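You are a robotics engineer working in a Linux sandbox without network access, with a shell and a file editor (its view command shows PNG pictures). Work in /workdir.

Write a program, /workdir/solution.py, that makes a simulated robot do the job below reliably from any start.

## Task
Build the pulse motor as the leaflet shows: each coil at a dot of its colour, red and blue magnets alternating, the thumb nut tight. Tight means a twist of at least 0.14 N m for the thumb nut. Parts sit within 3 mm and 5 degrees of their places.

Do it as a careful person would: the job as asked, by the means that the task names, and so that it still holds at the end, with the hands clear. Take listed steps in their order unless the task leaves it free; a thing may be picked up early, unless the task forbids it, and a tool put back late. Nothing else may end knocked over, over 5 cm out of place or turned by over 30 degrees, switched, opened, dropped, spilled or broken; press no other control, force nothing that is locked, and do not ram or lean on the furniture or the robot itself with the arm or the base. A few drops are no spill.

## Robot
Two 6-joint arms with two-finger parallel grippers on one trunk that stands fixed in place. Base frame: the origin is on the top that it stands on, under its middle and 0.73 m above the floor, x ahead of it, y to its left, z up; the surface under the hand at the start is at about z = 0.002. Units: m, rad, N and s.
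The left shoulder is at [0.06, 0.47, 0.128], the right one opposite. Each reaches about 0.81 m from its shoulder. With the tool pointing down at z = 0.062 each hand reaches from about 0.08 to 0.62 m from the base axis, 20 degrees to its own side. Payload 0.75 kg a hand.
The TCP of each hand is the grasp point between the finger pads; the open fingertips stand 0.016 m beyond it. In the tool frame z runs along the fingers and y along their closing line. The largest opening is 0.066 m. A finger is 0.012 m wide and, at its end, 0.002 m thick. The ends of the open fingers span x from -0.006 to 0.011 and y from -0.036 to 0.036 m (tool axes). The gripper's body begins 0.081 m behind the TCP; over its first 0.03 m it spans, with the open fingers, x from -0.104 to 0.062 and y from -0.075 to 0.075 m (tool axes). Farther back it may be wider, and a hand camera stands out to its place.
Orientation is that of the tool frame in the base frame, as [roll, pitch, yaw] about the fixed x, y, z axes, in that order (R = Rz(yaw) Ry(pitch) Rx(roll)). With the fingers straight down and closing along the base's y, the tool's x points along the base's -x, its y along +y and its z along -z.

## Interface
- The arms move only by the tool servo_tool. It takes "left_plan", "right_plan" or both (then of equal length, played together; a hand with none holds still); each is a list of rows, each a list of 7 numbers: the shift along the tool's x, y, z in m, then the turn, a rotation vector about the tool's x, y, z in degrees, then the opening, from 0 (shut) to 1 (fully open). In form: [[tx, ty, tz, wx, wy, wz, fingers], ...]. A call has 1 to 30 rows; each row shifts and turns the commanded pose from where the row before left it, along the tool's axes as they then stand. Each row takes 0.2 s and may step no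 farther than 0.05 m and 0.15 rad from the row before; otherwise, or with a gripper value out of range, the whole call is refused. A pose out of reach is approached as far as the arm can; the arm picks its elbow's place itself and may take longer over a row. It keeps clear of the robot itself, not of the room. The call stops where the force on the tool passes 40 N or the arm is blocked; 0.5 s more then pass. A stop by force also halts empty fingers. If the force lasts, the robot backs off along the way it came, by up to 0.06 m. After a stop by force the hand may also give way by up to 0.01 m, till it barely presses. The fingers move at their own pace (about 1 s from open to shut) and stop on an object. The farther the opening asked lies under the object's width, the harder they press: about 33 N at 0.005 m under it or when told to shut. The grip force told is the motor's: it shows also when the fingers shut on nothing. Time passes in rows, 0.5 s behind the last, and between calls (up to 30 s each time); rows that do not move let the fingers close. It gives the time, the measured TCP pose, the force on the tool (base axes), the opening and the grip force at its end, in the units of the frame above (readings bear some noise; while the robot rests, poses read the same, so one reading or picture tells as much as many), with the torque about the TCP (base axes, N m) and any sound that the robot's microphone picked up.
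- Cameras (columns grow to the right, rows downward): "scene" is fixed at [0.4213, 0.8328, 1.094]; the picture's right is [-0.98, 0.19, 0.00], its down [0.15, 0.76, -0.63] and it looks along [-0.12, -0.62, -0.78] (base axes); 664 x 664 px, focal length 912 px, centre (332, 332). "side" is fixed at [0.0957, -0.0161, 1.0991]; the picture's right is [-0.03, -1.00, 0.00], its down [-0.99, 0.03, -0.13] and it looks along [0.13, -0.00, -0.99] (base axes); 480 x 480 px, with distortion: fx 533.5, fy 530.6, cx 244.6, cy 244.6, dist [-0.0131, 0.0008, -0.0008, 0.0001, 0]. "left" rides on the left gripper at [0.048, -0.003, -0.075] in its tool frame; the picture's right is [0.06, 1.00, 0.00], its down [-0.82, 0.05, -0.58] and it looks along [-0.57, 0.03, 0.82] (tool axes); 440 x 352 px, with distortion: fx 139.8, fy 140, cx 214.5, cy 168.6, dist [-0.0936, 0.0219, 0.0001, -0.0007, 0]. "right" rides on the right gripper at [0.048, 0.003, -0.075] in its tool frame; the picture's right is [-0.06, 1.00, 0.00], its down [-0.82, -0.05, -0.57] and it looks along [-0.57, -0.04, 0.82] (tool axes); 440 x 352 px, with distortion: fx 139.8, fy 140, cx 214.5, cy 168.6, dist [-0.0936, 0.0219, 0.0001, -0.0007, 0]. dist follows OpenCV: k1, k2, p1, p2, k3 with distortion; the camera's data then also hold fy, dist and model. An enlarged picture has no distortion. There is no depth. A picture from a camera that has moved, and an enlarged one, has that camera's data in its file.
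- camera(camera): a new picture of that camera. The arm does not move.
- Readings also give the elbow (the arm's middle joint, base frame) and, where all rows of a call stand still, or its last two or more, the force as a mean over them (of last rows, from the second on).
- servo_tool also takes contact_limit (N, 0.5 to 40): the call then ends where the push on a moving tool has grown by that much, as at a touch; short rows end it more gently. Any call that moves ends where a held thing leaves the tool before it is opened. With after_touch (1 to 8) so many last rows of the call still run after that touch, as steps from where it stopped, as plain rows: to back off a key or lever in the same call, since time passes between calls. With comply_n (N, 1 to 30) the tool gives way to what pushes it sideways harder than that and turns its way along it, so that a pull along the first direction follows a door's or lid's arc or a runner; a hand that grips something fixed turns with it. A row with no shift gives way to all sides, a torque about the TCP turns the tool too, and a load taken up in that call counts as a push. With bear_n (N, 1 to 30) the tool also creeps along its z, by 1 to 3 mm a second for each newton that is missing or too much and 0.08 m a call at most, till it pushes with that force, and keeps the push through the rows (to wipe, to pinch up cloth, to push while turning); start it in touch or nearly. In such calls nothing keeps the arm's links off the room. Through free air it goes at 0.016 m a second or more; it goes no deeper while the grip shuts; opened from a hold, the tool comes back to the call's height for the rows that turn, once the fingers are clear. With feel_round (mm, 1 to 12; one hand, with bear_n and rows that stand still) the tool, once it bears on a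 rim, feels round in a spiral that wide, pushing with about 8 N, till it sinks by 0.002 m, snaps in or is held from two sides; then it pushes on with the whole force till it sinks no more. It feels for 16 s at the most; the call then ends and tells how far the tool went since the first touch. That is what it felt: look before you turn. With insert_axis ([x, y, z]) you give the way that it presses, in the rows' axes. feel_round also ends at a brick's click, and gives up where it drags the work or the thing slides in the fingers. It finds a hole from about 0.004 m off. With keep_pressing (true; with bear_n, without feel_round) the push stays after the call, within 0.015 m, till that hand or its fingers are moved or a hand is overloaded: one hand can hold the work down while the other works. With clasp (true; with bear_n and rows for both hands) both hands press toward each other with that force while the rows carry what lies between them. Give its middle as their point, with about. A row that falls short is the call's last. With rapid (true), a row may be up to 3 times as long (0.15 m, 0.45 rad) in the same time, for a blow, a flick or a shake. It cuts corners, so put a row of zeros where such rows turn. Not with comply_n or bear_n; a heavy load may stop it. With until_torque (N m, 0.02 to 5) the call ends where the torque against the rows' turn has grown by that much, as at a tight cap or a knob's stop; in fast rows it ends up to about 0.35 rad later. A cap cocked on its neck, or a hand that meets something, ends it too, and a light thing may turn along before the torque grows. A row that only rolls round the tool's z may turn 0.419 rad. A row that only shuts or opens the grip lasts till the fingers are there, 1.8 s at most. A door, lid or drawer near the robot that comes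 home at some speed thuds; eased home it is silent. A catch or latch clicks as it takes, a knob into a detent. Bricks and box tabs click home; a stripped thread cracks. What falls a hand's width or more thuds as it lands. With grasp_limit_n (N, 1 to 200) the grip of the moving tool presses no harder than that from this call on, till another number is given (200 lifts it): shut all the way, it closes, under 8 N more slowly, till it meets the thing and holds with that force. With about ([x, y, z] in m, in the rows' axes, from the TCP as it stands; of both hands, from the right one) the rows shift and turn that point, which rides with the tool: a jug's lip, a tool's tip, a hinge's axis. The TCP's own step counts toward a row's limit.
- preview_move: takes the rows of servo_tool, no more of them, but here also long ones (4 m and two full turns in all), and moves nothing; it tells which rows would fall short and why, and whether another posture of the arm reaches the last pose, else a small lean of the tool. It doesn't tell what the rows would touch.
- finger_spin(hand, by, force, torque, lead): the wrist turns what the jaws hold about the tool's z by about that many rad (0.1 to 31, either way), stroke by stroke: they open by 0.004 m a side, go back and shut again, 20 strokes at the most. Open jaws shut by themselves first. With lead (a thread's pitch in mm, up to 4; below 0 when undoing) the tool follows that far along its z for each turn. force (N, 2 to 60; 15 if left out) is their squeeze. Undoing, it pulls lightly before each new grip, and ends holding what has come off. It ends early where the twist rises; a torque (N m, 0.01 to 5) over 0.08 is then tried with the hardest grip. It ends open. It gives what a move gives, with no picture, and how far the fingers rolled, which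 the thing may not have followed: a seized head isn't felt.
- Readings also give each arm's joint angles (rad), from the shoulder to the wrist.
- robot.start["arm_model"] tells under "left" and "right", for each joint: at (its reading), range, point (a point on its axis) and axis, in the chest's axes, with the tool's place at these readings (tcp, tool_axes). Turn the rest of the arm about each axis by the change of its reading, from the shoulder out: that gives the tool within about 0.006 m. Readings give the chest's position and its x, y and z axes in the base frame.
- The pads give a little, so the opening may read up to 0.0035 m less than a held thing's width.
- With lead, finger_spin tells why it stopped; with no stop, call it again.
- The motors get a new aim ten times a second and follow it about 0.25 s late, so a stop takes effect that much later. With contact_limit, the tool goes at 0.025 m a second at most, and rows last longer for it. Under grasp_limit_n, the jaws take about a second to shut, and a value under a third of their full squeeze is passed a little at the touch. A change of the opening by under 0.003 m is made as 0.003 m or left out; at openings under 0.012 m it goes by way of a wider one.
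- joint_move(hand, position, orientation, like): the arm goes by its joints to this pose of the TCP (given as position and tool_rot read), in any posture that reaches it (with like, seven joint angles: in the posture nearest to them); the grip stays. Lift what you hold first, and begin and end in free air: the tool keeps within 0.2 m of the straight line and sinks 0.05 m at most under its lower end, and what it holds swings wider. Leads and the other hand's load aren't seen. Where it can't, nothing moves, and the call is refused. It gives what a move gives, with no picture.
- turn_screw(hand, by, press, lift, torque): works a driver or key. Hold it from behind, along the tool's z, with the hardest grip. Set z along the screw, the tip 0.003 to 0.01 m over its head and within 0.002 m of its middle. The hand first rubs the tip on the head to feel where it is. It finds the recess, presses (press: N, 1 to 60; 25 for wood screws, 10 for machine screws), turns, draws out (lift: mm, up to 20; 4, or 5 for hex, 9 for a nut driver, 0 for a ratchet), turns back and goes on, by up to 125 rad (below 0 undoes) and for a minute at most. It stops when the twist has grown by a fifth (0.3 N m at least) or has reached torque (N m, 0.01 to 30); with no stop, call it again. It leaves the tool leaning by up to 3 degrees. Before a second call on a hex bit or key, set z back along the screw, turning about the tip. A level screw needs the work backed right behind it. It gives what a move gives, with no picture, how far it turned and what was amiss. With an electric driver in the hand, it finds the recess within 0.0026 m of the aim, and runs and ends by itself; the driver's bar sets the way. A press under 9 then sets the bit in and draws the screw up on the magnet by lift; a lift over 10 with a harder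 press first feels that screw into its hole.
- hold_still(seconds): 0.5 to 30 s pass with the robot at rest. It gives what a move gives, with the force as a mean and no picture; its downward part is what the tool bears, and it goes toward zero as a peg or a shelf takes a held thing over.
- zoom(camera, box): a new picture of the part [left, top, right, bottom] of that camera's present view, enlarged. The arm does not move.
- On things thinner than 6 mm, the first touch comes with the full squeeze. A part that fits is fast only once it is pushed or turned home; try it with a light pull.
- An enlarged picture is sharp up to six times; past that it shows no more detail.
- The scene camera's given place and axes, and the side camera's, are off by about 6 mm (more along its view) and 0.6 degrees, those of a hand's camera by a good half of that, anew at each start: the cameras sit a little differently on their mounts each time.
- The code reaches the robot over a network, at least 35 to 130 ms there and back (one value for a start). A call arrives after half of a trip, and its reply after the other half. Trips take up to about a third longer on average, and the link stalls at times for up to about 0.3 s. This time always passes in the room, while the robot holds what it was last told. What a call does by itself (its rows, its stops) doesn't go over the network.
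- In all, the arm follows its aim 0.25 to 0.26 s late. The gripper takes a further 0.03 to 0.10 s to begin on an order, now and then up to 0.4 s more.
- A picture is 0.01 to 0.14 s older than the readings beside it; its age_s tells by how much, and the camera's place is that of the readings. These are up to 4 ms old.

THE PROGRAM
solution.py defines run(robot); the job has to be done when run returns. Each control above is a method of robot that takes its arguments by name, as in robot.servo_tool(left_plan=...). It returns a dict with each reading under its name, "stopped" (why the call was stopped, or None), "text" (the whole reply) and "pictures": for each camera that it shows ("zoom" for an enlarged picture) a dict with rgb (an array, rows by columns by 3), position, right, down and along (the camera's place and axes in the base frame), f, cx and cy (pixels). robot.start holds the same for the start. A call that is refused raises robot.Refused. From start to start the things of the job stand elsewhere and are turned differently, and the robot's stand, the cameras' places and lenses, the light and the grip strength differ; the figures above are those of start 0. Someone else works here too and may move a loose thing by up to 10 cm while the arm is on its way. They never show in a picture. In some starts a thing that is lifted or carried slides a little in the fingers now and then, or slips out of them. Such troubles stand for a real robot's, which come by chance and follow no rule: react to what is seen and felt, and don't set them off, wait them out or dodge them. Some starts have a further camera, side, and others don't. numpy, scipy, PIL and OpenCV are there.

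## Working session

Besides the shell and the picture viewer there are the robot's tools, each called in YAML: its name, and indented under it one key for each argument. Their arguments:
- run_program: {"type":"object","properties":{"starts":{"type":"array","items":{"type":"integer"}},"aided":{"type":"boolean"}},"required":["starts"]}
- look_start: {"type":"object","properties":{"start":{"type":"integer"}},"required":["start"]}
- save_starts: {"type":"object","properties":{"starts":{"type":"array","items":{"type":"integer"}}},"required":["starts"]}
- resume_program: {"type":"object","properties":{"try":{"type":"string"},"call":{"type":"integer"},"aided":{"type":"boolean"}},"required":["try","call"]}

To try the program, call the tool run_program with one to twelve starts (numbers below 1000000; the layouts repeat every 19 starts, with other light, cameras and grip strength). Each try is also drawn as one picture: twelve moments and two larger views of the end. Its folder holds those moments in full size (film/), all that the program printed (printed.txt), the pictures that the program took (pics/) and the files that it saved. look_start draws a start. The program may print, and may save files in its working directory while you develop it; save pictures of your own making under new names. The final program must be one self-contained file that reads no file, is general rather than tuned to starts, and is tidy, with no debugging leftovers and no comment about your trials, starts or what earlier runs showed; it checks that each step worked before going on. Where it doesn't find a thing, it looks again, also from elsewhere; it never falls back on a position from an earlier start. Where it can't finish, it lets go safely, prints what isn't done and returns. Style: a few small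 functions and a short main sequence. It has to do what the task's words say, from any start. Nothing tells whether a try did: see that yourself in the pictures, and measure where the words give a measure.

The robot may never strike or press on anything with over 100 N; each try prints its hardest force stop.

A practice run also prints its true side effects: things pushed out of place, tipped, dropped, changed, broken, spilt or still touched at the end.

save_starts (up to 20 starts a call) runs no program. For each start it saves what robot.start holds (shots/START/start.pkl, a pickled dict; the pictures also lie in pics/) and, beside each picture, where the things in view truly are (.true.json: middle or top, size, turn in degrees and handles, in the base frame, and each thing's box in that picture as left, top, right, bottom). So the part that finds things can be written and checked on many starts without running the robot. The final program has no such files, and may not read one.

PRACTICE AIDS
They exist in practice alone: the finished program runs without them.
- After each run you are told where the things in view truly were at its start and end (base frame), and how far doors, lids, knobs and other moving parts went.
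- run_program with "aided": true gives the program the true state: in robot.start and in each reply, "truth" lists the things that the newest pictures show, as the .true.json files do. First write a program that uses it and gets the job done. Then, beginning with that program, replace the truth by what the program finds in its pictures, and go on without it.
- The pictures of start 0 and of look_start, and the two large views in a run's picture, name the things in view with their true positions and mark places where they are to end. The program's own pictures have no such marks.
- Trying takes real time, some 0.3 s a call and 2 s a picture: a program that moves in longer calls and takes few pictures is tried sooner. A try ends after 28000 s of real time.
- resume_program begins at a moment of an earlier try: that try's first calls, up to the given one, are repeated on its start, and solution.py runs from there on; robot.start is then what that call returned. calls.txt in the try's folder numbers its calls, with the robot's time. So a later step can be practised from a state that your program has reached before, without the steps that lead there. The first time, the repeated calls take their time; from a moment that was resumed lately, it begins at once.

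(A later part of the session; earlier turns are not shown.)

```bash
cd /workdir && cat src/a_geom.py src/b_parts.py src/c_vision.py
```

```text
"""Builds the pulse motor. Lengths are in mm, angles in rad, poses are 4 x 4 matrices."""
from contextlib import suppress
from dataclasses import dataclass, field, replace

import cv2
import numpy as np
from numpy.linalg import inv, norm
from scipy.optimize import least_squares
from scipy.spatial.transform import Rotation


class Trouble(Exception):
    """A step did not work out."""


# ---------------------------------------------------------------- poses

def pose(shift=(0, 0, 0), turn=(0, 0, 0)):
    T = np.eye(4)
    T[:3, :3], T[:3, 3] = cv2.Rodrigues(np.array(turn, float))[0], shift
    return T


def twist(T):
    """The shift and the rotation vector of a pose."""
    return np.r_[T[:3, 3], Rotation.from_matrix(T[:3, :3]).as_rotvec()]


def up(height):
    return pose((0, 0, height))


def about_y(angle):
    return pose(turn=(0, angle, 0))


def about_z(angle):
    return pose(turn=(0, 0, angle))


def apply(T, points):
    return np.asarray(points, float) @ T[:3, :3].T + T[:3, 3]


def tilt(T):
    return np.arccos(np.clip(T[2, 2], -1, 1))


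def level(T):
    """The upright pose at the same place and with the same heading."""
    return pose(T[:3, 3], (0, 0, np.arctan2(T[1, 0] - T[0, 1], T[0, 0] + T[1, 1])))


def steadied(T, slope):
    """A measured pose, taken as upright if it slopes less than that."""
    return level(T) if tilt(T) < slope else T


def circle(count):
    angles = np.arange(count) * 2 * np.pi / count
    return np.c_[np.cos(angles), np.sin(angles)]


def around(T, radius, foot, top):
    """Points on a cylinder about a pose's z."""
    return apply(T, [(x, y, z) for x, y in radius * circle(16) for z in (foot, top)])


# ---------------------------------------------------------------- the kit

COLOURS = {  # lowest and highest hue, saturation and brightness
    "red": ((-20, 0.22, 0.2), (16, 1, 1)), "orange": ((10, 0.3, 0.35), (42, 1, 1)),
    "brass": ((20, 0.2, 0.2), (64, 1, 1)), "yellow": ((39, 0.22, 0.4), (70, 1, 1)),
    "green": ((95, 0.2, 0.2), (158, 1, 1)), "blue": ((204, 0.25, 0.12), (255, 1, 1)),
    "purple": ((258, 0.13, 0.15), (330, 1, 1)), "white": ((-30, 0, 0.55), (330, 0.24, 1)),
    "grey": ((-30, 0, 0.15), (330, 0.3, 1))}


@dataclass(eq=False)
class Shape:
    """A kind of thing, in a frame of its own at the middle of its foot."""
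    name: str
    rings: list                                 # level circular edges: x, y, radius, z
    drums: list                                 # solid upright cylinders: x, y, radius, foot, top
    marks: list                                 # coloured spots: x, y, z, colour
    lines: list = field(default_factory=list)   # straight edges
    repeat: float = 0                           # the turn after which it looks the same; 0 if round
    grip: tuple = None                          # its width between the fingers, and their tips' height

    @property
    def radius(self):
        return max(np.hypot(x, y) + radius for x, y, radius, _, _ in self.drums)

    @property
    def height(self):
        return max(drum[-1] for drum in self.drums)

    def distance(self, points):
        x, y, z = np.moveaxis(points, -1, 0)
        return np.min([np.maximum(np.hypot(x - a, y - b) - radius, np.maximum(foot - z, z - top))
                       for a, b, radius, foot, top in self.drums], axis=0)

    def resting(self, place, slope=0.0, heading=0.0):
        """Its pose when it rests on a place with its axis sloping that far from the vertical."""
        lift = self.radius * np.sin(slope) + self.height / 2 * np.cos(slope)
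        return pose(place) @ up(lift) @ about_z(heading) @ about_y(slope) @ up(-self.height / 2)

    def joined(self, other, place):
        """This shape with another one standing on it."""
        x, y, z = place
        return replace(self, rings=self.rings + [np.add(ring, (x, y, 0, z)) for ring in other.rings],
                       drums=self.drums + [np.add(drum, (x, y, 0, z, z)) for drum in other.drums],
                       marks=self.marks + [(*np.add(mark[:3], place), mark[3]) for mark in other.marks[:8:2]],
                       repeat=2 * np.pi)


class Board(Shape):
    """The leaflet: its foot edge runs along y, and it leans back along x."""

    def distance(self, points):
        x, y, z = np.moveaxis(points, -1, 0)
        return np.max([0.5 * z - 0.866 * x, abs(y) - 210, z - 265], axis=0) - 10


def at(centres, *items):
    return [(*centre, *item) for centre in centres for item in items]


def round_part(name, colour, rings, drums, tips):
    radius, _, top = drums[0]
    marks = at(0.75 * radius * circle(8), (top, colour)) + at(radius * circle(12), (0.55 * top, colour))
    return Shape(name, at(AXIS, *rings), at(AXIS, *drums), marks, grip=(2 * radius, tips))


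AXIS, PEGS, DOTS, CUPS = [(0, 0)], 48 * circle(6), 71.5 * circle(6), 48 * circle(4)
TERMINALS = [(-15, -86), (0, -86), (15, -86)]
DOT_COLOURS = ["yellow", "green", "white"] * 2
PLATE, PEG_TOP, SHAFT_TOP, CUP_FLOOR, CUP_TOP = 16, 38, 89, 3, 12

BASE = Shape("base",
             at(AXIS, (77.8, PLATE), (78.9, 14.8), (3, SHAFT_TOP)) + at(DOTS, (5.2, PLATE))
             + at(PEGS, (5.05, 36), (3.4, PEG_TOP)) + at(TERMINALS, (3.7, 22)),
             at(AXIS, (78.9, 2, 14.8), (4.2, PLATE, 86), (3, 86, SHAFT_TOP)) + at(PEGS, (5.05, PLATE, 36))
             + at(TERMINALS, (9.5, 17, 20)),
             [(*dot, PLATE, colour) for dot, colour in zip(DOTS, DOT_COLOURS)]
             + at([(-8, -81), (8, -81)], (20, "orange")), repeat=2 * np.pi)
SHAFT_END = Shape("shaft", at(AXIS, (3, 19)), at(AXIS, (4.2, 0, 16), (3, 16, 19)), [])
ROTOR = Shape("rotor",
              at(AXIS, (4.4, 28), (11.1, 28), (15, 27.5), (59, 6.8), (64, 6.4)) + at(CUPS, (10.4, 10.9), (13.8, 11.5)),
              at(AXIS, (15, 6.4, 27.5), (64, 0, 6.4)) + at(CUPS, (13.8, 6.4, 10.9)),
              at(13 * circle(8), (28, "grey")), repeat=np.pi / 2, grip=(30, 11))
SPACER = round_part("spacer", "brass", [(4.4, 26), (9, 25.5), (9, 0.5), (4.4, 0)], [(9, 0.5, 25.5)], 9)
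COLLAR = round_part("collar", "orange", [(4.4, 10), (11, 9.5), (11, 0.5), (4.4, 0)], [(11, 0.5, 9.5)], 2)
NUT = round_part("thumb nut", "purple", [(4.3, 18), (13.5, 17.5), (13.5, 5.5), (8, 0), (4.3, 0)],
                 [(13.5, 5.5, 17.5), (8, 0, 5.5)], 5)
COILS = {colour: round_part(colour + " coil", colour, [(5.4, 22), (17, 22), (17, 19.5), (17, 2.5), (17, 0), (5.4, 0)],
                            [(17, 19.5, 22), (17, 0, 2.5), (16.3, 2.5, 19.5)], 6) for colour in DOT_COLOURS}
MAGNETS = {colour: round_part(colour + " magnet", colour, [(9, 24), (10, 23), (10, 1)], [(10, 1, 23)], 12)
           for colour in ("red", "blue")}
LEAFLET = Board("leaflet", [], [], [(2, y, 4, "white") for y in range(-200, 201, 25)],
                [[(0, y, 0), (0, y + 30, 0)] for y in range(-210, 210, 30)]
                + [[(0.577 * z, y, z), (0.577 * (z + 30), y, z + 30)] for y in (-210, 210) for z in range(0, 240, 30)],
                repeat=2 * np.pi)
STANDS = Shape("robot", [], [(0, 0, 55, 0, 110), (-25, 0, 35, 0, 200), (-60, 0, 40, 0, 500),
                             (60, 470, 105, 0, 25), (60, -470, 105, 0, 25), (60, 470, 65, 0, 160),
                             (60, -470, 65, 0, 160)], [])


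@dataclass(eq=False)
class Thing:
    shape: Shape
    pose: np.ndarray

    @property
    def middle(self):
        return apply(self.pose, (0, 0, self.shape.height / 2))

    @property
    def hull(self):
        return around(self.pose, self.shape.radius, 0, self.shape.height)


@dataclass(eq=False)
class Seat:
    """Where a part belongs on the base or rotor, and how high above that it meets its peg, cup or shaft."""
    shape: Shape
    place: tuple
    mouth: float


SEATS = [Seat(SPACER, (0, 0, PLATE), SHAFT_TOP - PLATE),
         *[Seat(COILS[colour], (*peg, PLATE), PEG_TOP - PLATE) for peg, colour in zip(PEGS, DOT_COLOURS)],
         Seat(ROTOR, (0, 0, PLATE + 26), SHAFT_TOP - PLATE - 26),
         *[Seat(MAGNETS["red"], (*cup, CUP_FLOOR), CUP_TOP - CUP_FLOOR) for cup in CUPS[0::2]],
         *[Seat(MAGNETS["blue"], (*cup, CUP_FLOOR), CUP_TOP - CUP_FLOOR) for cup in CUPS[1::2]],
         Seat(COLLAR, (0, 0, 28), 19), Seat(NUT, (0, 0, 38), 9)]


# ---------------------------------------------------------------- measuring shapes in pictures

class View:
    """An undistorted picture with its camera's pose. Screens are the point sets of things that block it."""

    def __init__(self, picture, camera, screens=()):
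        self.camera, self.f, self.tints = camera, picture["f"], {}
        self.centre = np.float32([picture["cx"], picture["cy"]]) - 0.5
        rgb = cv2.GaussianBlur(np.float32(picture["rgb"] / 255), (0, 0), 0.8)
        self.lab, self.hsv = cv2.cvtColor(rgb, cv2.COLOR_RGB2Lab), cv2.cvtColor(rgb, cv2.COLOR_RGB2HSV)
        self.hsv[..., 0] = (self.hsv[..., 0] + 30) % 360 - 30
        self.open = np.pad(np.ones(np.subtract(rgb.shape[:2], 6), np.float32), 3)
        for points in screens:
            cv2.fillConvexPoly(self.open, cv2.convexHull(np.int32(self.pixels(points))), 0)

    def pixels(self, points, shifts=None):
        """Where points show; with shifts, once for each shift of them."""
        local = apply(inv(self.camera), points)
        if shifts is not None:
            local = np.float32(local) + np.float32(shifts @ self.camera[:3, :3])[:, None]
        return local[..., :2] * (self.f / np.maximum(local[..., 2:], 1)) + self.centre

    def has(self, colour):
        """Per pixel, whether it has that colour."""
        if colour not in self.tints:
            low, high = COLOURS[colour]
            self.tints[colour] = self.open * ((self.hsv >= low) & (self.hsv <= np.add(high, 1e-3))).all(2)
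        return self.tints[colour]


def sample(image, uv, border=cv2.BORDER_CONSTANT):
    return cv2.remap(image, np.float32(uv), None, cv2.INTER_LINEAR, borderMode=border)


def hidden(points, eye, drums):
    """Which of the points lie behind one of the upright cylinders."""
    result, ray = np.zeros(len(points), bool), eye - points + 1e-9
    for x, y, radius, foot, top in drums:
        ends = np.sort(np.clip((np.array([[foot + 0.1], [top - 0.1]]) - points[:, 2]) / ray[:, 2], 0, 1), axis=0)
        start = points[:, :2] - (x, y)
        nearest = np.clip(-(start * ray[:, :2]).sum(1) / (ray[:, :2] ** 2).sum(1), *ends)
        result |= (ends[1] > ends[0]) & (norm(start + nearest[:, None] * ray[:, :2], axis=1) < radius - 0.1)
    return result


def outline(view, shape, T, step=1.5):
    """The edge points of a shape at pose T that face the camera: in its own frame, as pixels, and their normals."""
    eye, lines, pieces = apply(inv(T), view.camera[:3, 3]), list(shape.lines), []
    for x, y, radius, z in shape.rings:
        c, s = circle(int(18 * radius ** 0.5 / step)).T
        pieces.append(np.c_[x + radius * c, y + radius * s, z + 0 * c, -s, c, 0 * c])
    for x, y, radius, foot, top in shape.drums:
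        distance = np.hypot(eye[0] - x, eye[1] - y)
        for side in (1, -1) if distance > 1.5 * radius and top - foot > 4 else ():
            angle = np.arctan2(eye[1] - y, eye[0] - x) + side * np.arccos(radius / distance)
            lines.append([(x + radius * np.cos(angle), y + radius * np.sin(angle), z) for z in (foot, top)])
    for a, b in np.array(lines, float):
        along = np.linspace(a, b, 2 + int(3 * norm(b - a) ** 0.5 / step))[1:-1]
        pieces.append(np.c_[along, 0 * along + (b - a) / norm(b - a)])
    points, tangents = np.hsplit(np.vstack(pieces), 2)
    seen = ~hidden(points, eye, shape.drums)
    points, tangents = points[seen], tangents[seen]
    uv = view.pixels(apply(T, points))
    ahead = view.pixels(apply(T, points + 0.01 * tangents)) - uv
    return points, uv, ahead[:, ::-1] * (-1, 1) / (norm(ahead, axis=1, keepdims=True) + 1e-12)


def edge_field(lab):
    """Per pixel, the doubled direction of the colour gradient, of length near 1 on a clear edge."""
    gx, gy = cv2.Sobel(lab, -1, 1, 0) / 8, cv2.Sobel(lab, -1, 0, 1) / 8
    xx, yy, xy = (gx * gx).sum(2), (gy * gy).sum(2), (gx * gy).sum(2)
    return cv2.GaussianBlur(np.dstack([xx - yy, 2 * xy]) / (xx + yy + 9)[..., None], (0, 0), 0.7)


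def colour_share(view, shape, T, shifts):
    """For each shift of the shape, the share of its visible marks that show their colour."""
    spots = np.array([mark[:3] for mark in shape.marks], float)
    facing = np.flatnonzero(~hidden(spots, apply(inv(T), view.camera[:3, 3]), shape.drums))
    uv = view.pixels(apply(T, spots), shifts)
    right, seen = np.zeros((2, len(shifts), 1))
    for i in facing:
        right += sample(view.has(shape.marks[i][3]), uv[:, i:i + 1])
        seen += sample(view.open, uv[:, i:i + 1])
    return (right / np.maximum(seen, 3))[:, 0]


def search(view, shape, guesses, span):
    """Shifts the guesses about level; gives the places where colours and edges suit the shape, the best first."""
    step = min(0.5 + span / 40, max(1.5, span / 85))
    scale = np.clip(1.3 * norm(view.camera[:3, 3] - guesses[0][:3, 3]) / (view.f * step), 0.1, 1)
    edges = edge_field(cv2.resize(view.lab, None, fx=scale, fy=scale, interpolation=cv2.INTER_AREA))
    grid, hits = np.mgrid[-span:span:step, -span:span:step, 0:1].reshape(3, -1).T, []
    for T in guesses:
        share = colour_share(view, shape, T, grid)
        shifts, share = grid[share > min(0.35, span / 100)], share[share > min(0.35, span / 100)]
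        if len(shifts):
            points, _, normals = outline(view, shape, T, 2.5)
            uv = view.pixels(apply(T, points), shifts)
            seen, doubled = sample(view.open, uv), np.c_[normals[:, 0] ** 2 - normals[:, 1] ** 2, 2 * normals.prod(1)]
            met = np.einsum("spk,pk,sp->s", sample(edges, (uv + 0.5) * scale - 0.5), np.float32(doubled), seen)
            scores = met / np.maximum(seen.sum(1), 0.6 * len(points)) * (0.5 + 0.5 * share)
            while len(scores) and scores.max() > 0.1:
                best = shifts[scores.argmax()]
                hits.append((scores.max(), pose(best) @ T))
                apart = (norm(shifts - best, axis=1) > 8) & (scores > 0.1)
                shifts, scores = shifts[apart], scores[apart]
    return [T for _, T in sorted(hits, key=lambda hit: -hit[0])]


def nearest_edges(view, uv, normals, reach):
    """For each pixel, the edge found along its normal and how clear that is, from 0 to 1."""
    steps = np.arange(-reach - 1.5, reach + 1.6, 0.5)
    across, along = uv[:, None] + steps[:, None] * normals[:, None], normals[:, None, ::-1] * (1, -1)
    profile = sum(sample(view.lab, across + side * along, cv2.BORDER_REPLICATE) for side in (-1.5, 0, 1.5))
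    slope, steps = norm(profile[:, 2:] - profile[:, :-2], axis=2) / 3, steps[2:-2]
    before, here, after = slope[:, :-2], slope[:, 1:-1], slope[:, 2:]
    peak = (here >= before) & (here > after) & (here > 1)
    best = np.arange(len(uv)), (peak * np.sqrt(here) * np.exp(-(steps / reach) ** 2)).argmax(1)
    before, here, after = before[best], here[best], after[best]
    offset = steps[best[1]] + 0.25 * np.clip((before - after) / (before - 2 * here + after - 1e-6), -1, 1)
    return uv + offset[:, None] * normals, peak[best] * here ** 2 / (here ** 2 + 9)


def refine(view, shape, guess, spread, reaches=(10, 8, 6, 4, 3, 2, 2)):
    """Fits the pose to the edges, within about spread of the guess; also gives the share of edges met."""
    T, prior = guess, np.diag(1 / np.array([*spread[:5], spread[5] if shape.repeat else 1e-4]) ** 2)
    for reach in reaches:
        points, uv, normals = outline(view, shape, T)
        seen = sample(view.open, uv[None])[0] > 0.9
        if seen.sum() < max(25, 0.2 * len(seen)):
            return T, 0.0
        points, uv, normals = points[seen], uv[seen], normals[seen]
        edges, clear = nearest_edges(view, uv, normals, reach)
        slopes = 1e4 * np.array([((view.pixels(apply(T @ pose(e[:3], e[3:]), points)) - uv) * normals).sum(1)
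                                 for e in 1e-4 * np.eye(6)])
        for _ in range(5):
            miss = ((edges - view.pixels(apply(T, points))) * normals).sum(1)
            weighted = slopes * clear / (1 + (miss / (0.35 * reach)) ** 2) ** 2
            change = np.linalg.solve(weighted @ slopes.T + prior, weighted @ miss + prior @ twist(inv(T) @ guess))
            T = T @ pose(change[:3], change[3:])
    return T, np.mean((abs(miss) < 1.2) & (clear > 0.2))


def tipped(shape, T):
    """A pose, and the same tipped a little to all sides about the shape's top."""
    return [T @ pose((0, 0, shape.height), (x, y, 0)) @ up(-shape.height) for x, y in [(0, 0), *0.11 * circle(6)]]


def best_fit(view, shape, guesses, span, spread, least):
    """The pose near the guesses, the first by choice, that suits the picture best; None if it meets too few edges."""
    def merit(fit):
        turn = norm(twist(inv(guesses[0]) @ fit[0])[3:])
        return fit[1] + 0.2 * colour_share(view, shape, fit[0], np.zeros((1, 3)))[0] - 0.02 * turn

    def best(starts):
        return max([refine(view, shape, start, spread) for start in starts], key=merit)

    if shape.repeat:
        T, quality = best(guesses[:1] + search(view, shape, guesses, span)[:5])
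    else:
        starts = search(view, shape, [T for guess in guesses for T in tipped(shape, guess)], span)
        before, (T, quality) = 0, best(guesses[:1] + starts[:10])
        while quality > before + 0.02:
            ray = T[:3, 3] - view.camera[:3, 3]
            before, (T, quality) = quality, best(tipped(shape, T) + [pose(far * ray) @ T for far in (-0.03, 0.03)])
    view.note(shape, guesses[0], T, quality)  #D
    return T if quality > least else None
```

```bash
cd /workdir && cat src/d_arm.py src/e_bench.py
```

```text
# ---------------------------------------------------------------- one arm

JOINTS, FINE_JOINTS, FULL_OPENING = [0, 1, 3, 4, 5, 6], [1, 2, 3], 66
PAD = (2.5, 0, 8)
FINGER = np.array([(-81, 28, 6, 42), (-46, 28, 4, 38), (-34, 21, 3, 21), (16, 6, 0, 3)])  # z, half width, y from, to
PALM = np.vstack([np.mgrid[-35:36:14, -75:76:15, -111:-80:30].reshape(3, -1).T,
                  np.mgrid[-110:-49:20, -22:23:22, -130:-84:45].reshape(3, -1).T,
                  np.mgrid[38:63:8, -12:13:8, -64:-63].reshape(3, -1).T, around(up(0), 45, -240, -160)])


def finger(opening, side):
    """Points all over one finger, in the tool's frame."""
    z = np.arange(16, -81, -8)
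    half, inner, outer = (np.interp(z, FINGER[:, 0], column) for column in FINGER.T[1:])
    return np.vstack([np.c_[PAD[0] + x, side * (opening / 2 + y), z]
                      for x in np.linspace(-half, half, 5) for y in np.linspace(inner, outer, 3)])


def hand(opening):
    return np.vstack([PALM, finger(opening, 1), finger(opening, -1)])


class Arm:
    """An arm with its camera. Its poses are the true ones: the joints' zero offsets are allowed for."""

    def __init__(self, robot, side):
        self.robot, self.side, self.sign = robot, side, 1 if side == "left" else -1
        model, self.lens = robot.start["arm_model"][side], robot.start["pictures"][side]
        shoulder, elbow, wrist = 1000 * np.array(model["point"])[[1, 3, 5]]
        self.shoulder = shoulder + 1000 * np.array(robot.start["chest position"])
        self.lengths = norm([elbow - shoulder, wrist - elbow, 1000 * np.array(model["tcp"]) - wrist], axis=1)
        self.crook = np.arccos((elbow - shoulder)[2] / self.lengths[0]) - model["at"][1]
        self.mirror = np.array([-self.sign, 1, 1, -self.sign, 1, -self.sign])
        self.low, self.high = np.array(model["range"])[JOINTS].T + [[0.1], [-0.1]]
        self.low[[1, 2, 4]] = -0.32, self.crook + 0.35, 0.3
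        self.offsets, self.way = np.zeros(6), np.ones(6)
        self.opening, self.aim, self.load = FULL_OPENING, None, None
        self.read(robot.start)
        axes = Rotation.from_matrix(np.transpose([self.lens[key] for key in ("right", "down", "along")]))
        self.mount = inv(self.tool()) @ pose(1000 * np.array(self.lens["position"]), axes.as_rotvec())
        self.drawn_mount = self.mount

    def call(self, control, **arguments):
        try:
            return getattr(self.robot, control)(**arguments)
        except self.robot.Refused as refusal:
            self.aim = None
            raise Trouble(f"{control} was refused: {refusal}") from refusal

    def read(self, reply):
        self.reply = reply
        self.joints = np.array(reply[self.side + "_joint angles"])[JOINTS]
        self.gap = 1000 * reply[self.side + "_finger_gap"]
        self.push, self.torque = reply[self.side + "_wrist_force"][2], reply[self.side + "_moment"][2]

    def forward(self, joints):
        a, (upper, fore, last) = joints * self.mirror, self.lengths
        return (pose(self.shoulder) @ about_z(a[0]) @ about_y(a[1] + self.crook) @ up(upper)
                @ about_y(a[2] - self.crook) @ up(fore) @ about_z(a[3]) @ about_y(a[4]) @ about_z(a[5]) @ up(last))

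    def inverse(self, T):
        """The joint readings at which the tool is at T; beyond reach, those of the stretched arm."""
        upper, fore, last = self.lengths
        x, y, z = T[:3, 3] - last * T[:3, 2] - self.shoulder
        bend = np.arccos(np.clip((x * x + y * y + z * z - upper ** 2 - fore ** 2) / (2 * upper * fore), -1, 0.95))
        lean = np.arctan2(np.hypot(x, y), z) - np.arctan2(fore * np.sin(bend), upper + fore * np.cos(bend))
        W = about_y(-lean - bend) @ about_z(-np.arctan2(y, x)) @ T
        return self.mirror * [np.arctan2(y, x), lean - self.crook, bend + self.crook, np.arctan2(W[1, 2], W[0, 2]),
                              tilt(W), np.arctan2(W[2, 1], -W[2, 0])] - self.offsets

    def tool(self, joints=None):
        return self.forward((self.joints if joints is None else joints) + self.offsets)

    def leeway(self, T):
        """How far from its limit the tightest joint is with the tool at T."""
        joints = self.inverse(T)
        return min(*(joints - self.low), *(self.high - joints))

    def lag(self, joints):
        """How far friction and weight leave each joint from its aim, by the way it last turned."""
        stretch = norm((self.tool(joints)[:3, 3] - self.shoulder)[:2])
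        return np.where(self.way > 0, [-5, 5, 1.5, -4, -3, -9], [5, 0.07 * stretch, 16, 3, 2, 7]) / 1000

    def reset_aim(self):
        """Makes the commanded pose known, by an absolute move to where the arm is."""
        aim = self.forward(self.joints - self.lag(self.joints))
        self.read(self.call("joint_move", hand=self.side, position=(aim[:3, 3] / 1000).tolist(),
                            orientation=Rotation.from_matrix(aim[:3, :3]).as_euler("xyz").tolist(),
                            like=self.reply[self.side + "_joint angles"]))
        self.aim = aim

    def play(self, path):
        """Runs through a list of joint readings, one a row."""
        if self.aim is None:
            self.reset_aim()
        rows = []
        for before, joints in zip([self.joints] + path, path):
            self.way = np.where(abs(joints - before) > 0.001, np.sign(joints - before), self.way)
            rows += self.rows(self.forward(joints - self.lag(joints)))
        self.send(rows)

    def rows(self, aim):
        """The rows, mostly one, that take the commanded pose on to a new aim."""
        shift, turn = np.split(twist(inv(self.aim) @ aim), 2)
        self.aim, count = aim, 1 + int(max(norm(shift) / 48, norm(turn) / 0.145))
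        return [np.r_[apply(pose(turn=-turn * i / count), shift) / 1000 / count, np.degrees(turn) / count,
                      self.opening / FULL_OPENING].tolist() for i in range(count)]

    def send(self, rows, **options):
        """Plays rows; gives False if they ended at a twist that was asked for."""
        for first in range(0, len(rows), 30):
            self.read(self.call("servo_tool", **{self.side + "_plan": rows[first:first + 30]}, **options))
            if self.reply["stopped"] or "out of reach" in self.reply["text"]:
                self.aim = None
                if "torque grew" in self.reply["text"]:
                    return False
                raise Trouble(f"the {self.side} arm stopped: {self.reply['stopped'] or 'out of reach'}")
        return True

    def line(self, corners, step=35):
        """Joint readings along straight ways from pose to pose, as near as the joints' limits allow."""
        path = [self.joints]
        for goal in corners:
            first, last = path[-1], np.clip(self.inverse(goal), self.low, self.high)
            start, goal = self.tool(first), self.tool(last)
            count = int(0.98 + max(norm(goal[:3, 3] - start[:3, 3]) / step, abs(last - first).max() / 0.13))
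            for share in np.linspace(0, 1, count + 1)[1:]:
                between = first + share * (last - first)
                T = self.tool(between)
                T[:3, 3] = start[:3, 3] + share * (goal[:3, 3] - start[:3, 3])
                joints = between + (self.inverse(T) - between + np.pi) % (2 * np.pi) - np.pi
                path.append(np.clip(joints, self.low, self.high))
            path += [last] * (count > 0)
        return path[1:] or path

    def move(self, goal, step=35):
        self.play(self.line([goal], step))

    def nudge(self, point, goal):
        """Shifts a point of the tool to a nearby goal, by the three joints that move most finely."""
        here = apply(self.tool(), point)
        slopes = [apply(self.tool(self.joints + 1e-4 * e), point) - here for e in np.eye(6)[FINE_JOINTS]]
        change, lag = np.zeros(6), self.lag(self.joints)
        change[FINE_JOINTS] = 1e-4 * np.linalg.solve(np.transpose(slopes), goal - here)
        self.way = np.where(abs(change) > 0.0015, np.sign(change), self.way)
        change = 0.8 * change * (change * self.way > 0) + 0.75 * (lag - self.lag(self.joints))
        self.send(self.rows(self.forward(self.inverse(self.aim) + self.offsets + change)))

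    def settle(self, point, goal):
        """Nudges till a point of the tool rests about a millimetre from the goal; gives how far off it ends."""
        for _ in range(10):
            miss = apply(self.tool(), point) - goal
            height_suits = -1.3 < miss[2] < (1.3 if self.push < 7 else np.inf)
            if norm(miss[:2]) < 1.2 and height_suits:
                break
            self.nudge(point, goal + (0, 0, miss[2] * height_suits))
        return norm(apply(self.tool(), point) - goal)

    def wound(self):
        """How far the wrist is turned about the tool's z from its middle."""
        return self.joints[5] * self.mirror[5]

    def roll(self, angle, step=0.4, **options):
        """Turns the wrist alone, then rests; gives False if a twist that was asked for ended it."""
        count, opening = 1 + int(abs(angle) / step), self.opening / FULL_OPENING
        self.aim = None if self.aim is None else self.aim @ about_z(angle)
        self.way[5] = np.sign(angle * self.mirror[5])
        return self.send([[0, 0, 0, 0, 0, float(np.degrees(angle) / count), opening]] * count
                         + [[0, 0, 0, 0, 0, 0, opening]] * 3, **options)

    def fingers(self, opening):
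        self.opening = min(opening, FULL_OPENING)
        self.send([[0, 0, 0, 0, 0, 0, self.opening / FULL_OPENING]])

    def body(self):
        """Points all over the hand and what it holds, in the tool's frame."""
        return np.vstack([hand(self.gap), self.load.hull]) if self.load else hand(self.gap)

    def look(self, points, past=None):
        """An enlarged picture, from the hand's camera, of the part of its view that holds the points."""
        camera, (k1, k2) = self.tool() @ self.mount, self.lens.get("dist", (0, 0))[:2]
        local, size = apply(inv(camera), points), np.array(self.lens["rgb"].shape[1::-1])
        flat = np.clip(local[:, :2] / np.maximum(local[:, 2:], 1), -1.8, 1.8)
        square = (flat ** 2).sum(1, keepdims=True)
        uv = self.lens["f"] * flat * (1 + k1 * square + k2 * square ** 2) + (self.lens["cx"], self.lens["cy"])
        low = np.clip(uv.min(0), 0, size - 30)
        box = np.r_[low, np.clip(uv.max(0), low + 30, size)].round().astype(int).tolist()
        screens = [points[points[:, 2] > -60] for points in (finger(self.gap, 1), finger(self.gap, -1))]
        screens += [around(past.pose @ pose((x, y, 0)), radius, foot, top)
                    for x, y, radius, foot, top in (past.shape.drums if past else ()) if radius < 40]
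        picture = self.call("zoom", camera=self.side, box=box)["pictures"]["zoom"]
        return View(picture, camera, [apply(self.tool(), screen) for screen in screens])


# ---------------------------------------------------------------- the bench: what stands where, and ways across it

CRUISE = 120
TURNS = np.arange(36) * np.pi / 18


def down(place, heading=0.0, lean=0.0):
    """A tool pose with the fingers down; a lean below 0 points them along the heading."""
    return pose(place) @ about_z(heading) @ about_y(np.pi + lean)


class Bench:
    def __init__(self, robot):
        self.arms = [Arm(robot, side) for side in ("left", "right")]
        self.out = list(self.arms)
        self.fixed, self.loose, self.motor = [Thing(STANDS, pose())], [], []
        self.to_do, self.done = list(SEATS), []

    def seat_pose(self, seat):
        return level(self.motor[-1].pose @ pose(seat.place))

    def parts(self, shape):
        return [thing for thing in self.loose if thing.shape is shape]

    def lacks(self, shape):
        return len(self.parts(shape)) < sum(seat.shape is shape for seat in self.to_do)

    def fitted(self, shape):
        return [Thing(shape, host.pose @ pose(seat.place)) for host, seat in self.done if seat.shape is shape]

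    def tick_off(self, part):
        """Counts a part that sits on the next seat as a piece of the motor from now on."""
        seat, host = self.to_do.pop(0), self.motor[-1]
        self.loose.remove(part)
        self.done.append((host, seat))
        if part.shape is ROTOR:
            self.motor.append(Thing(ROTOR.joined(SHAFT_END, (0, 0, 28)), part.pose))
        else:
            host.shape = host.shape.joined(part.shape, seat.place)

    def clearance(self, points, skip=None):
        """For each set of points, how near it comes to a thing."""
        return np.min([thing.shape.distance(apply(inv(thing.pose), points)).min(-1)
                       for thing in self.fixed + self.loose + self.motor if thing is not skip], axis=0)

    def park(self, but=None):
        for arm in [arm for arm in self.out if arm is not but]:
            self.cross(arm, down((340, 430 * arm.sign, 150)))
        self.out = [but] if but else []

    def travel(self, arm, goal):
        self.park(but=arm)
        self.cross(arm, goal)

    def cross(self, arm, goal):
        """Goes up, across and down, drawing in toward the arm's own side where the straight way is not clear."""
        body, home, ways = arm.body(), np.array([270, 230 * arm.sign]), []
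        ends = [up(max(0, CRUISE - apply(T, body)[:, 2].min())) @ T for T in (arm.tool(), goal)]
        for share in (0, 0.3, 0.6, 1):
            drawn = [pose((*share * (home - T[:2, 3]), 0)) @ T for T in ends if share]
            path = arm.line([ends[0], *drawn, ends[1], goal])
            points = np.array([apply(arm.tool(joints), body) for joints in path])
            high = points[..., 2].min(1) > CRUISE - 30
            ways.append((min(self.clearance(points[high]), default=np.inf), path))
            if ways[-1][0] > 12:
                break
        arm.play(max(ways, key=lambda way: way[0])[1])

    def overlook(self, arm, spot, distance, axis=(0, 0, 1)):
        """Brings the hand's camera to where it sees a spot past the fingers, as nearly along the axis as it can."""
        poses = [down(spot, heading, lean) @ pose((distance / 13 - 48, 0, 75 - distance))
                 for lean in (0, -0.25, -0.5, 0.5) for heading in TURNS[::2]]
        room = self.clearance(np.array([apply(T, arm.body()) for T in poses]))
        costs = [np.arccos(0.9999 * abs(T[:3, 2] @ axis)) + 0.1 * abs(arm.inverse(T) - arm.joints)[5]
                 + 5 * max(0, 0.05 - arm.leeway(T)) + max(0, 20 - gap) for T, gap in zip(poses, room)]
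        self.travel(arm, poses[np.argmin(costs)])

    def nearest_arm(self, spot):
        return min(self.arms, key=lambda arm: norm(arm.shoulder[:2] - spot[:2]))
```

```bash
cd /workdir && cat src/f_find.py src/h_main.py
```

```text
# ---------------------------------------------------------------- finding things

COLUMNS = (550, 400, 240, 80)
TILES = [np.array([x, y, 0]) for i, y in enumerate((-80, -240, -400, 80, 240, 400)) for x in COLUMNS[::(-1) ** i]]
USUAL_SPREAD = (5, 5, 5, 0.1, 0.1, 0.1)


def picture_of(arm, shape, T, margin):
    ends = 3 + margin * np.sin(tilt(T))
    return arm.look(around(T, shape.radius + margin, -ends, min(shape.height, 40) + ends), arm.load)


def measure(arm, shape, guesses, span, spread=USUAL_SPREAD, least=0.6):
    """The pose of a shape near one of the guesses, from a close picture; None if it is not there."""
    return best_fit(picture_of(arm, shape, guesses[0], span + 3), shape, guesses, span, spread, least)


def heights(T):
    return [up(z) @ T for z in (0, -4, 4)]


def headings(shape, T):
    return [T @ about_z(angle) for angle in np.arange(0, shape.repeat or 0.01, 0.07)]


def attitudes(shape, place):
    """The poses in which a part that has fallen may rest on a place."""
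    slopes = [(0.25, 8)] if shape is ROTOR else [(0.5, 7), (1.05, 11), (np.pi / 2, 11)]
    return [pose(place)] + [shape.resting(place, slope, 2 * np.pi * i / count)
                            for slope, count in slopes for i in range(count)]


def spot(arm, view, shape, guesses, known=()):
    """The things of a shape in the picture of a tile, besides the known ones, each confirmed by a closer look."""
    found, tried, eye = [], [thing.middle for thing in known], view.camera[:3, 3]
    for guess in search(view, shape, guesses, 90):
        middle = Thing(shape, guess).middle
        if len(tried) == len(known) + 4:
            break
        if all(norm(np.cross(other - eye, middle - eye)) > 12 * norm(middle - eye) for other in tried):
            tried.append(middle)
            T, quality = refine(view, shape, guess, (3, 3, 8, *[0.05 + 0.1 * tilt(guess)] * 3), (4, 3, 2, 2))
            T = measure(arm, shape, [T, guess], 4, least=0.65) if quality > 0.55 else None
            if T is not None and all(norm(Thing(shape, T).middle - other.middle) > 9 for other in [*known, *found]):
                found.append(Thing(shape, T if shape.repeat else steadied(T, 0.2)))
    return found


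def view_tile(bench, tile):
    arm = bench.nearest_arm(tile)
    bench.overlook(arm, tile, 280)
    return arm, arm.look(around(pose(tile), 135, 0, 20))


def tiles_near(place, tiles=TILES):
    return sorted(tiles, key=lambda tile: norm(tile[:2] - place[:2]))


def survey(bench, shapes, tiles, fallen=False):
    """Looks over tile after tile and notes the loose parts there, till none of these shapes is lacking."""
    def by_motor(place):
        return norm(place[:2] - bench.motor[0].pose[:2, 3]) < 110

    for tile in tiles:
        lacking = [shape for shape in dict.fromkeys(shapes) if bench.lacks(shape)]
        if lacking and bench.clearance(around(pose(tile), 90, 0, 0)[:, None]).max() > 0:
            arm, view = view_tile(bench, tile)
            places = [tile + (0, 0, z) for z in ((1, 18, 44, 70, 88) if fallen and by_motor(tile) else (1,))]
            for shape in lacking:
                poses = [T for place in places for T in (attitudes(shape, place) if fallen else [pose(place)])]
                guesses = [guess for T in poses for guess in headings(shape, T)]
                for part in spot(arm, view, shape, guesses, bench.loose + bench.fitted(shape)):
                    print('  found', shape.name, part.middle, 'tilt %.0f' % np.degrees(tilt(part.pose)), 'low %.1f' % part.hull[:, 2].min())  #D
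                    if -10 < part.hull[:, 2].min() < (100 if fallen and by_motor(part.middle) else 14):
                        bench.loose.append(part)


def tell_ends(bench, part):
    """Looks at an end of a magnet or of the nut, and notes which is its top: the one with the letter, or the wide one."""
    arm, shape = bench.nearest_arm(part.middle), part.shape
    bench.overlook(arm, part.middle, 190, part.pose[:3, 2])
    view = picture_of(arm, shape, part.pose, 9)
    flip = pose((0, 0, sum(shape.drums[0][3:])), (0, np.pi, 0))
    ways = [best_fit(view, shape, heights(T), 6, USUAL_SPREAD, -1) for T in (part.pose, part.pose @ flip)]
    if shape is NUT:
        facing = sorted(ways, key=lambda T: T[:3, 2] @ (view.camera[:3, 3] - part.middle))
        foot_on, top_on = (refine(view, shape, T, USUAL_SPREAD)[1] for T in facing)
        print('  nut ends', foot_on, top_on)  #D
        part.pose = facing[int(top_on > foot_on + 0.07)]
    else:
        facing = sorted(ways, key=lambda T: T[:3, 2] @ (view.camera[:3, 3] - part.middle))
        end = apply(facing[1], at(np.vstack([radius * circle(12) for radius in (1, 2.5, 4)]), (24,)))
        plain = sample(view.has(shape.marks[0][3]), view.pixels(end)[None]).mean()
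        print('  magnet end plain', plain)  #D
        part.pose = facing[int(plain < 0.85)]


def hunt(bench, shape):
    """Looks for parts that have gone astray, outward from where the hand is, on the motor too."""
    place, known = bench.out[0].tool()[:3, 3] * (1, 1, 0), list(bench.loose)
    sight(bench, bench.out[0])
    survey(bench, [shape], tiles_near(place, [place, bench.motor[0].pose[:3, 3] * (1, 1, 0), *TILES]), fallen=True)
    for part in bench.loose:
        if part not in known and shape in (NUT, *MAGNETS.values()):
            tell_ends(bench, part)
            print('  ends', part.pose[:3, 2])  #D


def find_base(bench):
    for tile in tiles_near(np.mean(TILES, axis=0)):
        arm, view = view_tile(bench, tile)
        guesses = [T for z in (0, -10, 10) for T in headings(BASE, pose(tile) @ up(z))]
        for base in spot(arm, view, BASE, guesses):
            return base
    raise Trouble("the base is nowhere to be seen")


def find_leaflet(bench):
    for arm in bench.arms[::-1]:
        for x in (330, 250):
            bench.travel(arm, down((x, 70 * arm.sign, 250), lean=-0.6))
            view = arm.look([(x + ahead, y, z) for ahead in (80, 300) for y in (-330, 330) for z in (0, 150)])
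            guesses = [pose((x + 180, 0, 0), (0, 0, angle)) for angle in np.arange(-0.2, 0.2, 0.015)]
            T = best_fit(view, LEAFLET, guesses, 150, (10, 10, 1, 0.003, 0.01, 0.05), 0.5)
            if T is not None:
                return Thing(LEAFLET, T)
    raise Trouble("the leaflet is nowhere to be seen")


def fit_arms(arms, sightings, guess):
    """Sets the joints' offsets and the cameras' mounts so that all sightings agree on the base's pose."""
    usual = [0.02, 0.01, 0.01, 0.05, 0.05, 0.05, 2.5, 2.5, 2.5, 0.006, 0.006, 0.006]
    scale = np.r_[usual, usual, 20, 20, 1, 0.003, 0.003, 0.1]

    def misses(unknowns):
        *each, base = np.split(unknowns * scale, [12, 24])
        for arm, x in zip(arms, each):
            arm.offsets, arm.mount = x[:6], arm.drawn_mount @ pose(x[6:9], x[9:])
        to_base = inv(guess @ pose(base[:3], base[3:]))
        errors = [twist(to_base @ arm.tool(joints) @ arm.mount @ seen) for arm, joints, seen in sightings]
        return np.r_[np.ravel(np.divide(errors, [0.3, 0.3, 0.3, 0.003, 0.003, 0.002])), unknowns]

    best = least_squares(misses, 0 * scale, loss="soft_l1", ftol=1e-4).x
    return guess @ pose(*np.split((best * scale)[24:], 2)), np.sqrt(np.mean(misses(best) ** 2))


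def calibrate(bench, base):
    """Shows the base to both hand cameras from all sides; gives whether all sightings agree."""
    sightings, guess = [], level(base.pose)
    guess[2, 3] = 2
    for arm in sorted(bench.arms, key=lambda arm: arm not in bench.out):
        x, y, _ = base.pose[:3, 3] - arm.shoulder
        frame = pose((*base.pose[:2, 3], 0)) @ about_z(np.arctan2(y, x))
        for back, heading, lean in ((120, 2.7, 0), (100, 2, 0), (50, 1.1, 0), (10, 0, 0), (80, 0, -0.5),
                                    (50, -1.1, 0), (100, -2.2, 0)):
            bench.travel(arm, frame @ down((-back, 0, 140), heading, lean))
            guesses = [base.pose @ pose((0, 0, z), (0, 0, angle)) for z in (0, -7, 7) for angle in (0, -0.06, 0.06)]
            T = measure(arm, BASE, guesses, 30, (30, 30, 30, 1, 1, 1))
            if T is not None:
                sightings.append((arm, arm.joints, inv(arm.tool() @ arm.mount) @ T))
                base.pose, misfit = fit_arms(bench.arms, sightings, guess)
        if sum(sighting[0] is arm for sighting in sightings) < 5 or misfit > 2:
            return False
    print('misfit', misfit)  #D
    return True


def get_bearings(bench):
    """Finds the base, learns from it where the hands truly are, then finds the leaflet and the parts."""
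    bench.motor = [find_base(bench)]
    if not calibrate(bench, bench.motor[0]):
        raise Trouble("the views of the base do not agree")
    bench.fixed[1:] = [find_leaflet(bench)]
    survey(bench, [seat.shape for seat in SEATS], TILES)
    for t in bench.fixed[1:] + bench.motor: print('FOUND', t.shape.name, t.pose[:3, 3], np.degrees(twist(t.pose)[3:]).round())  #D
    return True


def sight(bench, arm):
    """Measures where the motor stands now: its rotor, or its base while it has none."""
    host = bench.motor[-1]
    for distance, span, aside in [(235, 8, (0, 0))] + [(320, 110, aside) for aside in [(0, 0), *90 * circle(4)]]:
        guess = pose((*aside, 0)) @ level(host.pose)
        bench.overlook(arm, guess[:3, 3], distance - guess[2, 3])
        T = measure(arm, host.shape, headings(host.shape, guess), span, least=0.45)
        if T is not None:
            for thing in bench.motor[:-1]:
                thing.pose[:2, 3] = T[:2, 3]
            print('  host', twist(inv(host.pose) @ T) * [1, 1, 1, 57, 57, 57], T[:3, 3])  #D
            host.pose = T
            return sight(bench, arm) if span > 10 else None
    raise Trouble(f"the {host.shape.name} is nowhere to be seen")


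# ---------------------------------------------------------------- the job

def sits(bench, part, seat):
    """Whether a part is on its seat; the nut may be anywhere along the thread."""
    x, y, z = (part.pose - bench.seat_pose(seat))[:3, 3]
    print('  sits', np.array([x, y, z])) if np.hypot(x, y) < 20 else None  #D
    return np.hypot(x, y) < 6 and -5 < z < (14 if part.shape is NUT else 4) and tilt(part.pose) < 0.2


def advance(bench):
    """Takes one step toward filling the next seat; gives whether it is filled."""
    seat, arm = bench.to_do[0], next((arm for arm in bench.arms if arm.load), None)
    if arm is None:
        if bench.lacks(seat.shape):
            hunt(bench, seat.shape)
        for part in bench.parts(seat.shape):
            if sits(bench, part, seat):
                if seat.shape is NUT:
                    tighten(bench, part, seat)
                bench.tick_off(part)
                save_state(bench, bench.arms[0].robot, 's%d' % len(bench.done))  #D
                return True
        arm = fetch(bench, seat)
    if arm.load:
        (start_nut if seat.shape is NUT else put)(bench, arm, seat)
    return False


def fetch(bench, seat):
    """Takes a part for the seat, and sets it down again if it needs another hold; gives the arm used."""
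    parts = bench.parts(seat.shape)
    plan = min([plan_fit(bench, part, part.pose, seat) for part in parts], default=Plan())
    if plan.cost > 7:
        plan = min([plan] + [plan_relay(bench, part, seat) for part in parts])
    if not plan.arm:
        bench.loose = [thing for thing in bench.loose if thing not in parts]
        raise Trouble(f"no {seat.shape.name} is to be seen where a hand can get at it")
    print(seat.shape.name, 'cost %.1f' % plan.cost, plan.arm.side, 'lean %.0f' % (180 - np.degrees(tilt(plan.held))), None if plan.stop is None else plan.stop[:3, 2:].T.ravel(), 'call', plan.arm.robot.n)  #D
    take(bench, plan)
    if plan.stop is not None:
        set_down(bench, plan.arm, plan.stop)
    return plan.arm


def recover(bench, let_go):
    """After a mishap: lifts the hands clear and, if asked to let go, stands what they still hold on the table."""
    for arm in bench.out:
        arm.fingers(arm.opening)
        if not holds_on(arm):
            arm.load = None
            arm.fingers(arm.opening or arm.gap + 14)
        arm.move(up(max(0, CRUISE - apply(arm.tool(), arm.body())[:, 2].min())) @ arm.tool(), 12)
        if arm.load and let_go:
            stops = [pose(place) for place in free_places(bench, arm.load)[:60]]
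            set_down(bench, arm, min(stops, key=lambda T: best_turn(bench, arm, arm.load, T, arm.load.pose, 25)[0]))


def persist(bench, step):
    """Repeats a step till it is done, recovering from mishaps on the way; gives whether it got done."""
    mishaps, upset = 0, False
    for _ in range(20):
        try:
            if upset:
                recover(bench, let_go=mishaps % 3 == 0)
            upset = False
            if step(bench):
                return True
        except Trouble as trouble:
            print(f"Mishap: {trouble}.")
            print('   at call', bench.arms[0].robot.n); bench.arms[0].robot.camera(camera='scene'); save_state(bench, bench.arms[0].robot, 't%d' % bench.arms[0].robot.n)  #D
            mishaps, upset = mishaps + 1, True
            if mishaps == 8:
                break
    return False


def withdraw(bench):
    recover(bench, let_go=True)
    bench.park()
    return True


def run(robot):
    bench = Bench(robot)
    going = persist(bench, get_bearings)
    save_state(bench, robot, 's0')  #D
    while going and bench.to_do:
        going = persist(bench, advance)
    persist(bench, withdraw)
    print(f"Not done: {', '.join(seat.shape.name for seat in bench.to_do)}." if bench.to_do else "The motor is built.")
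```

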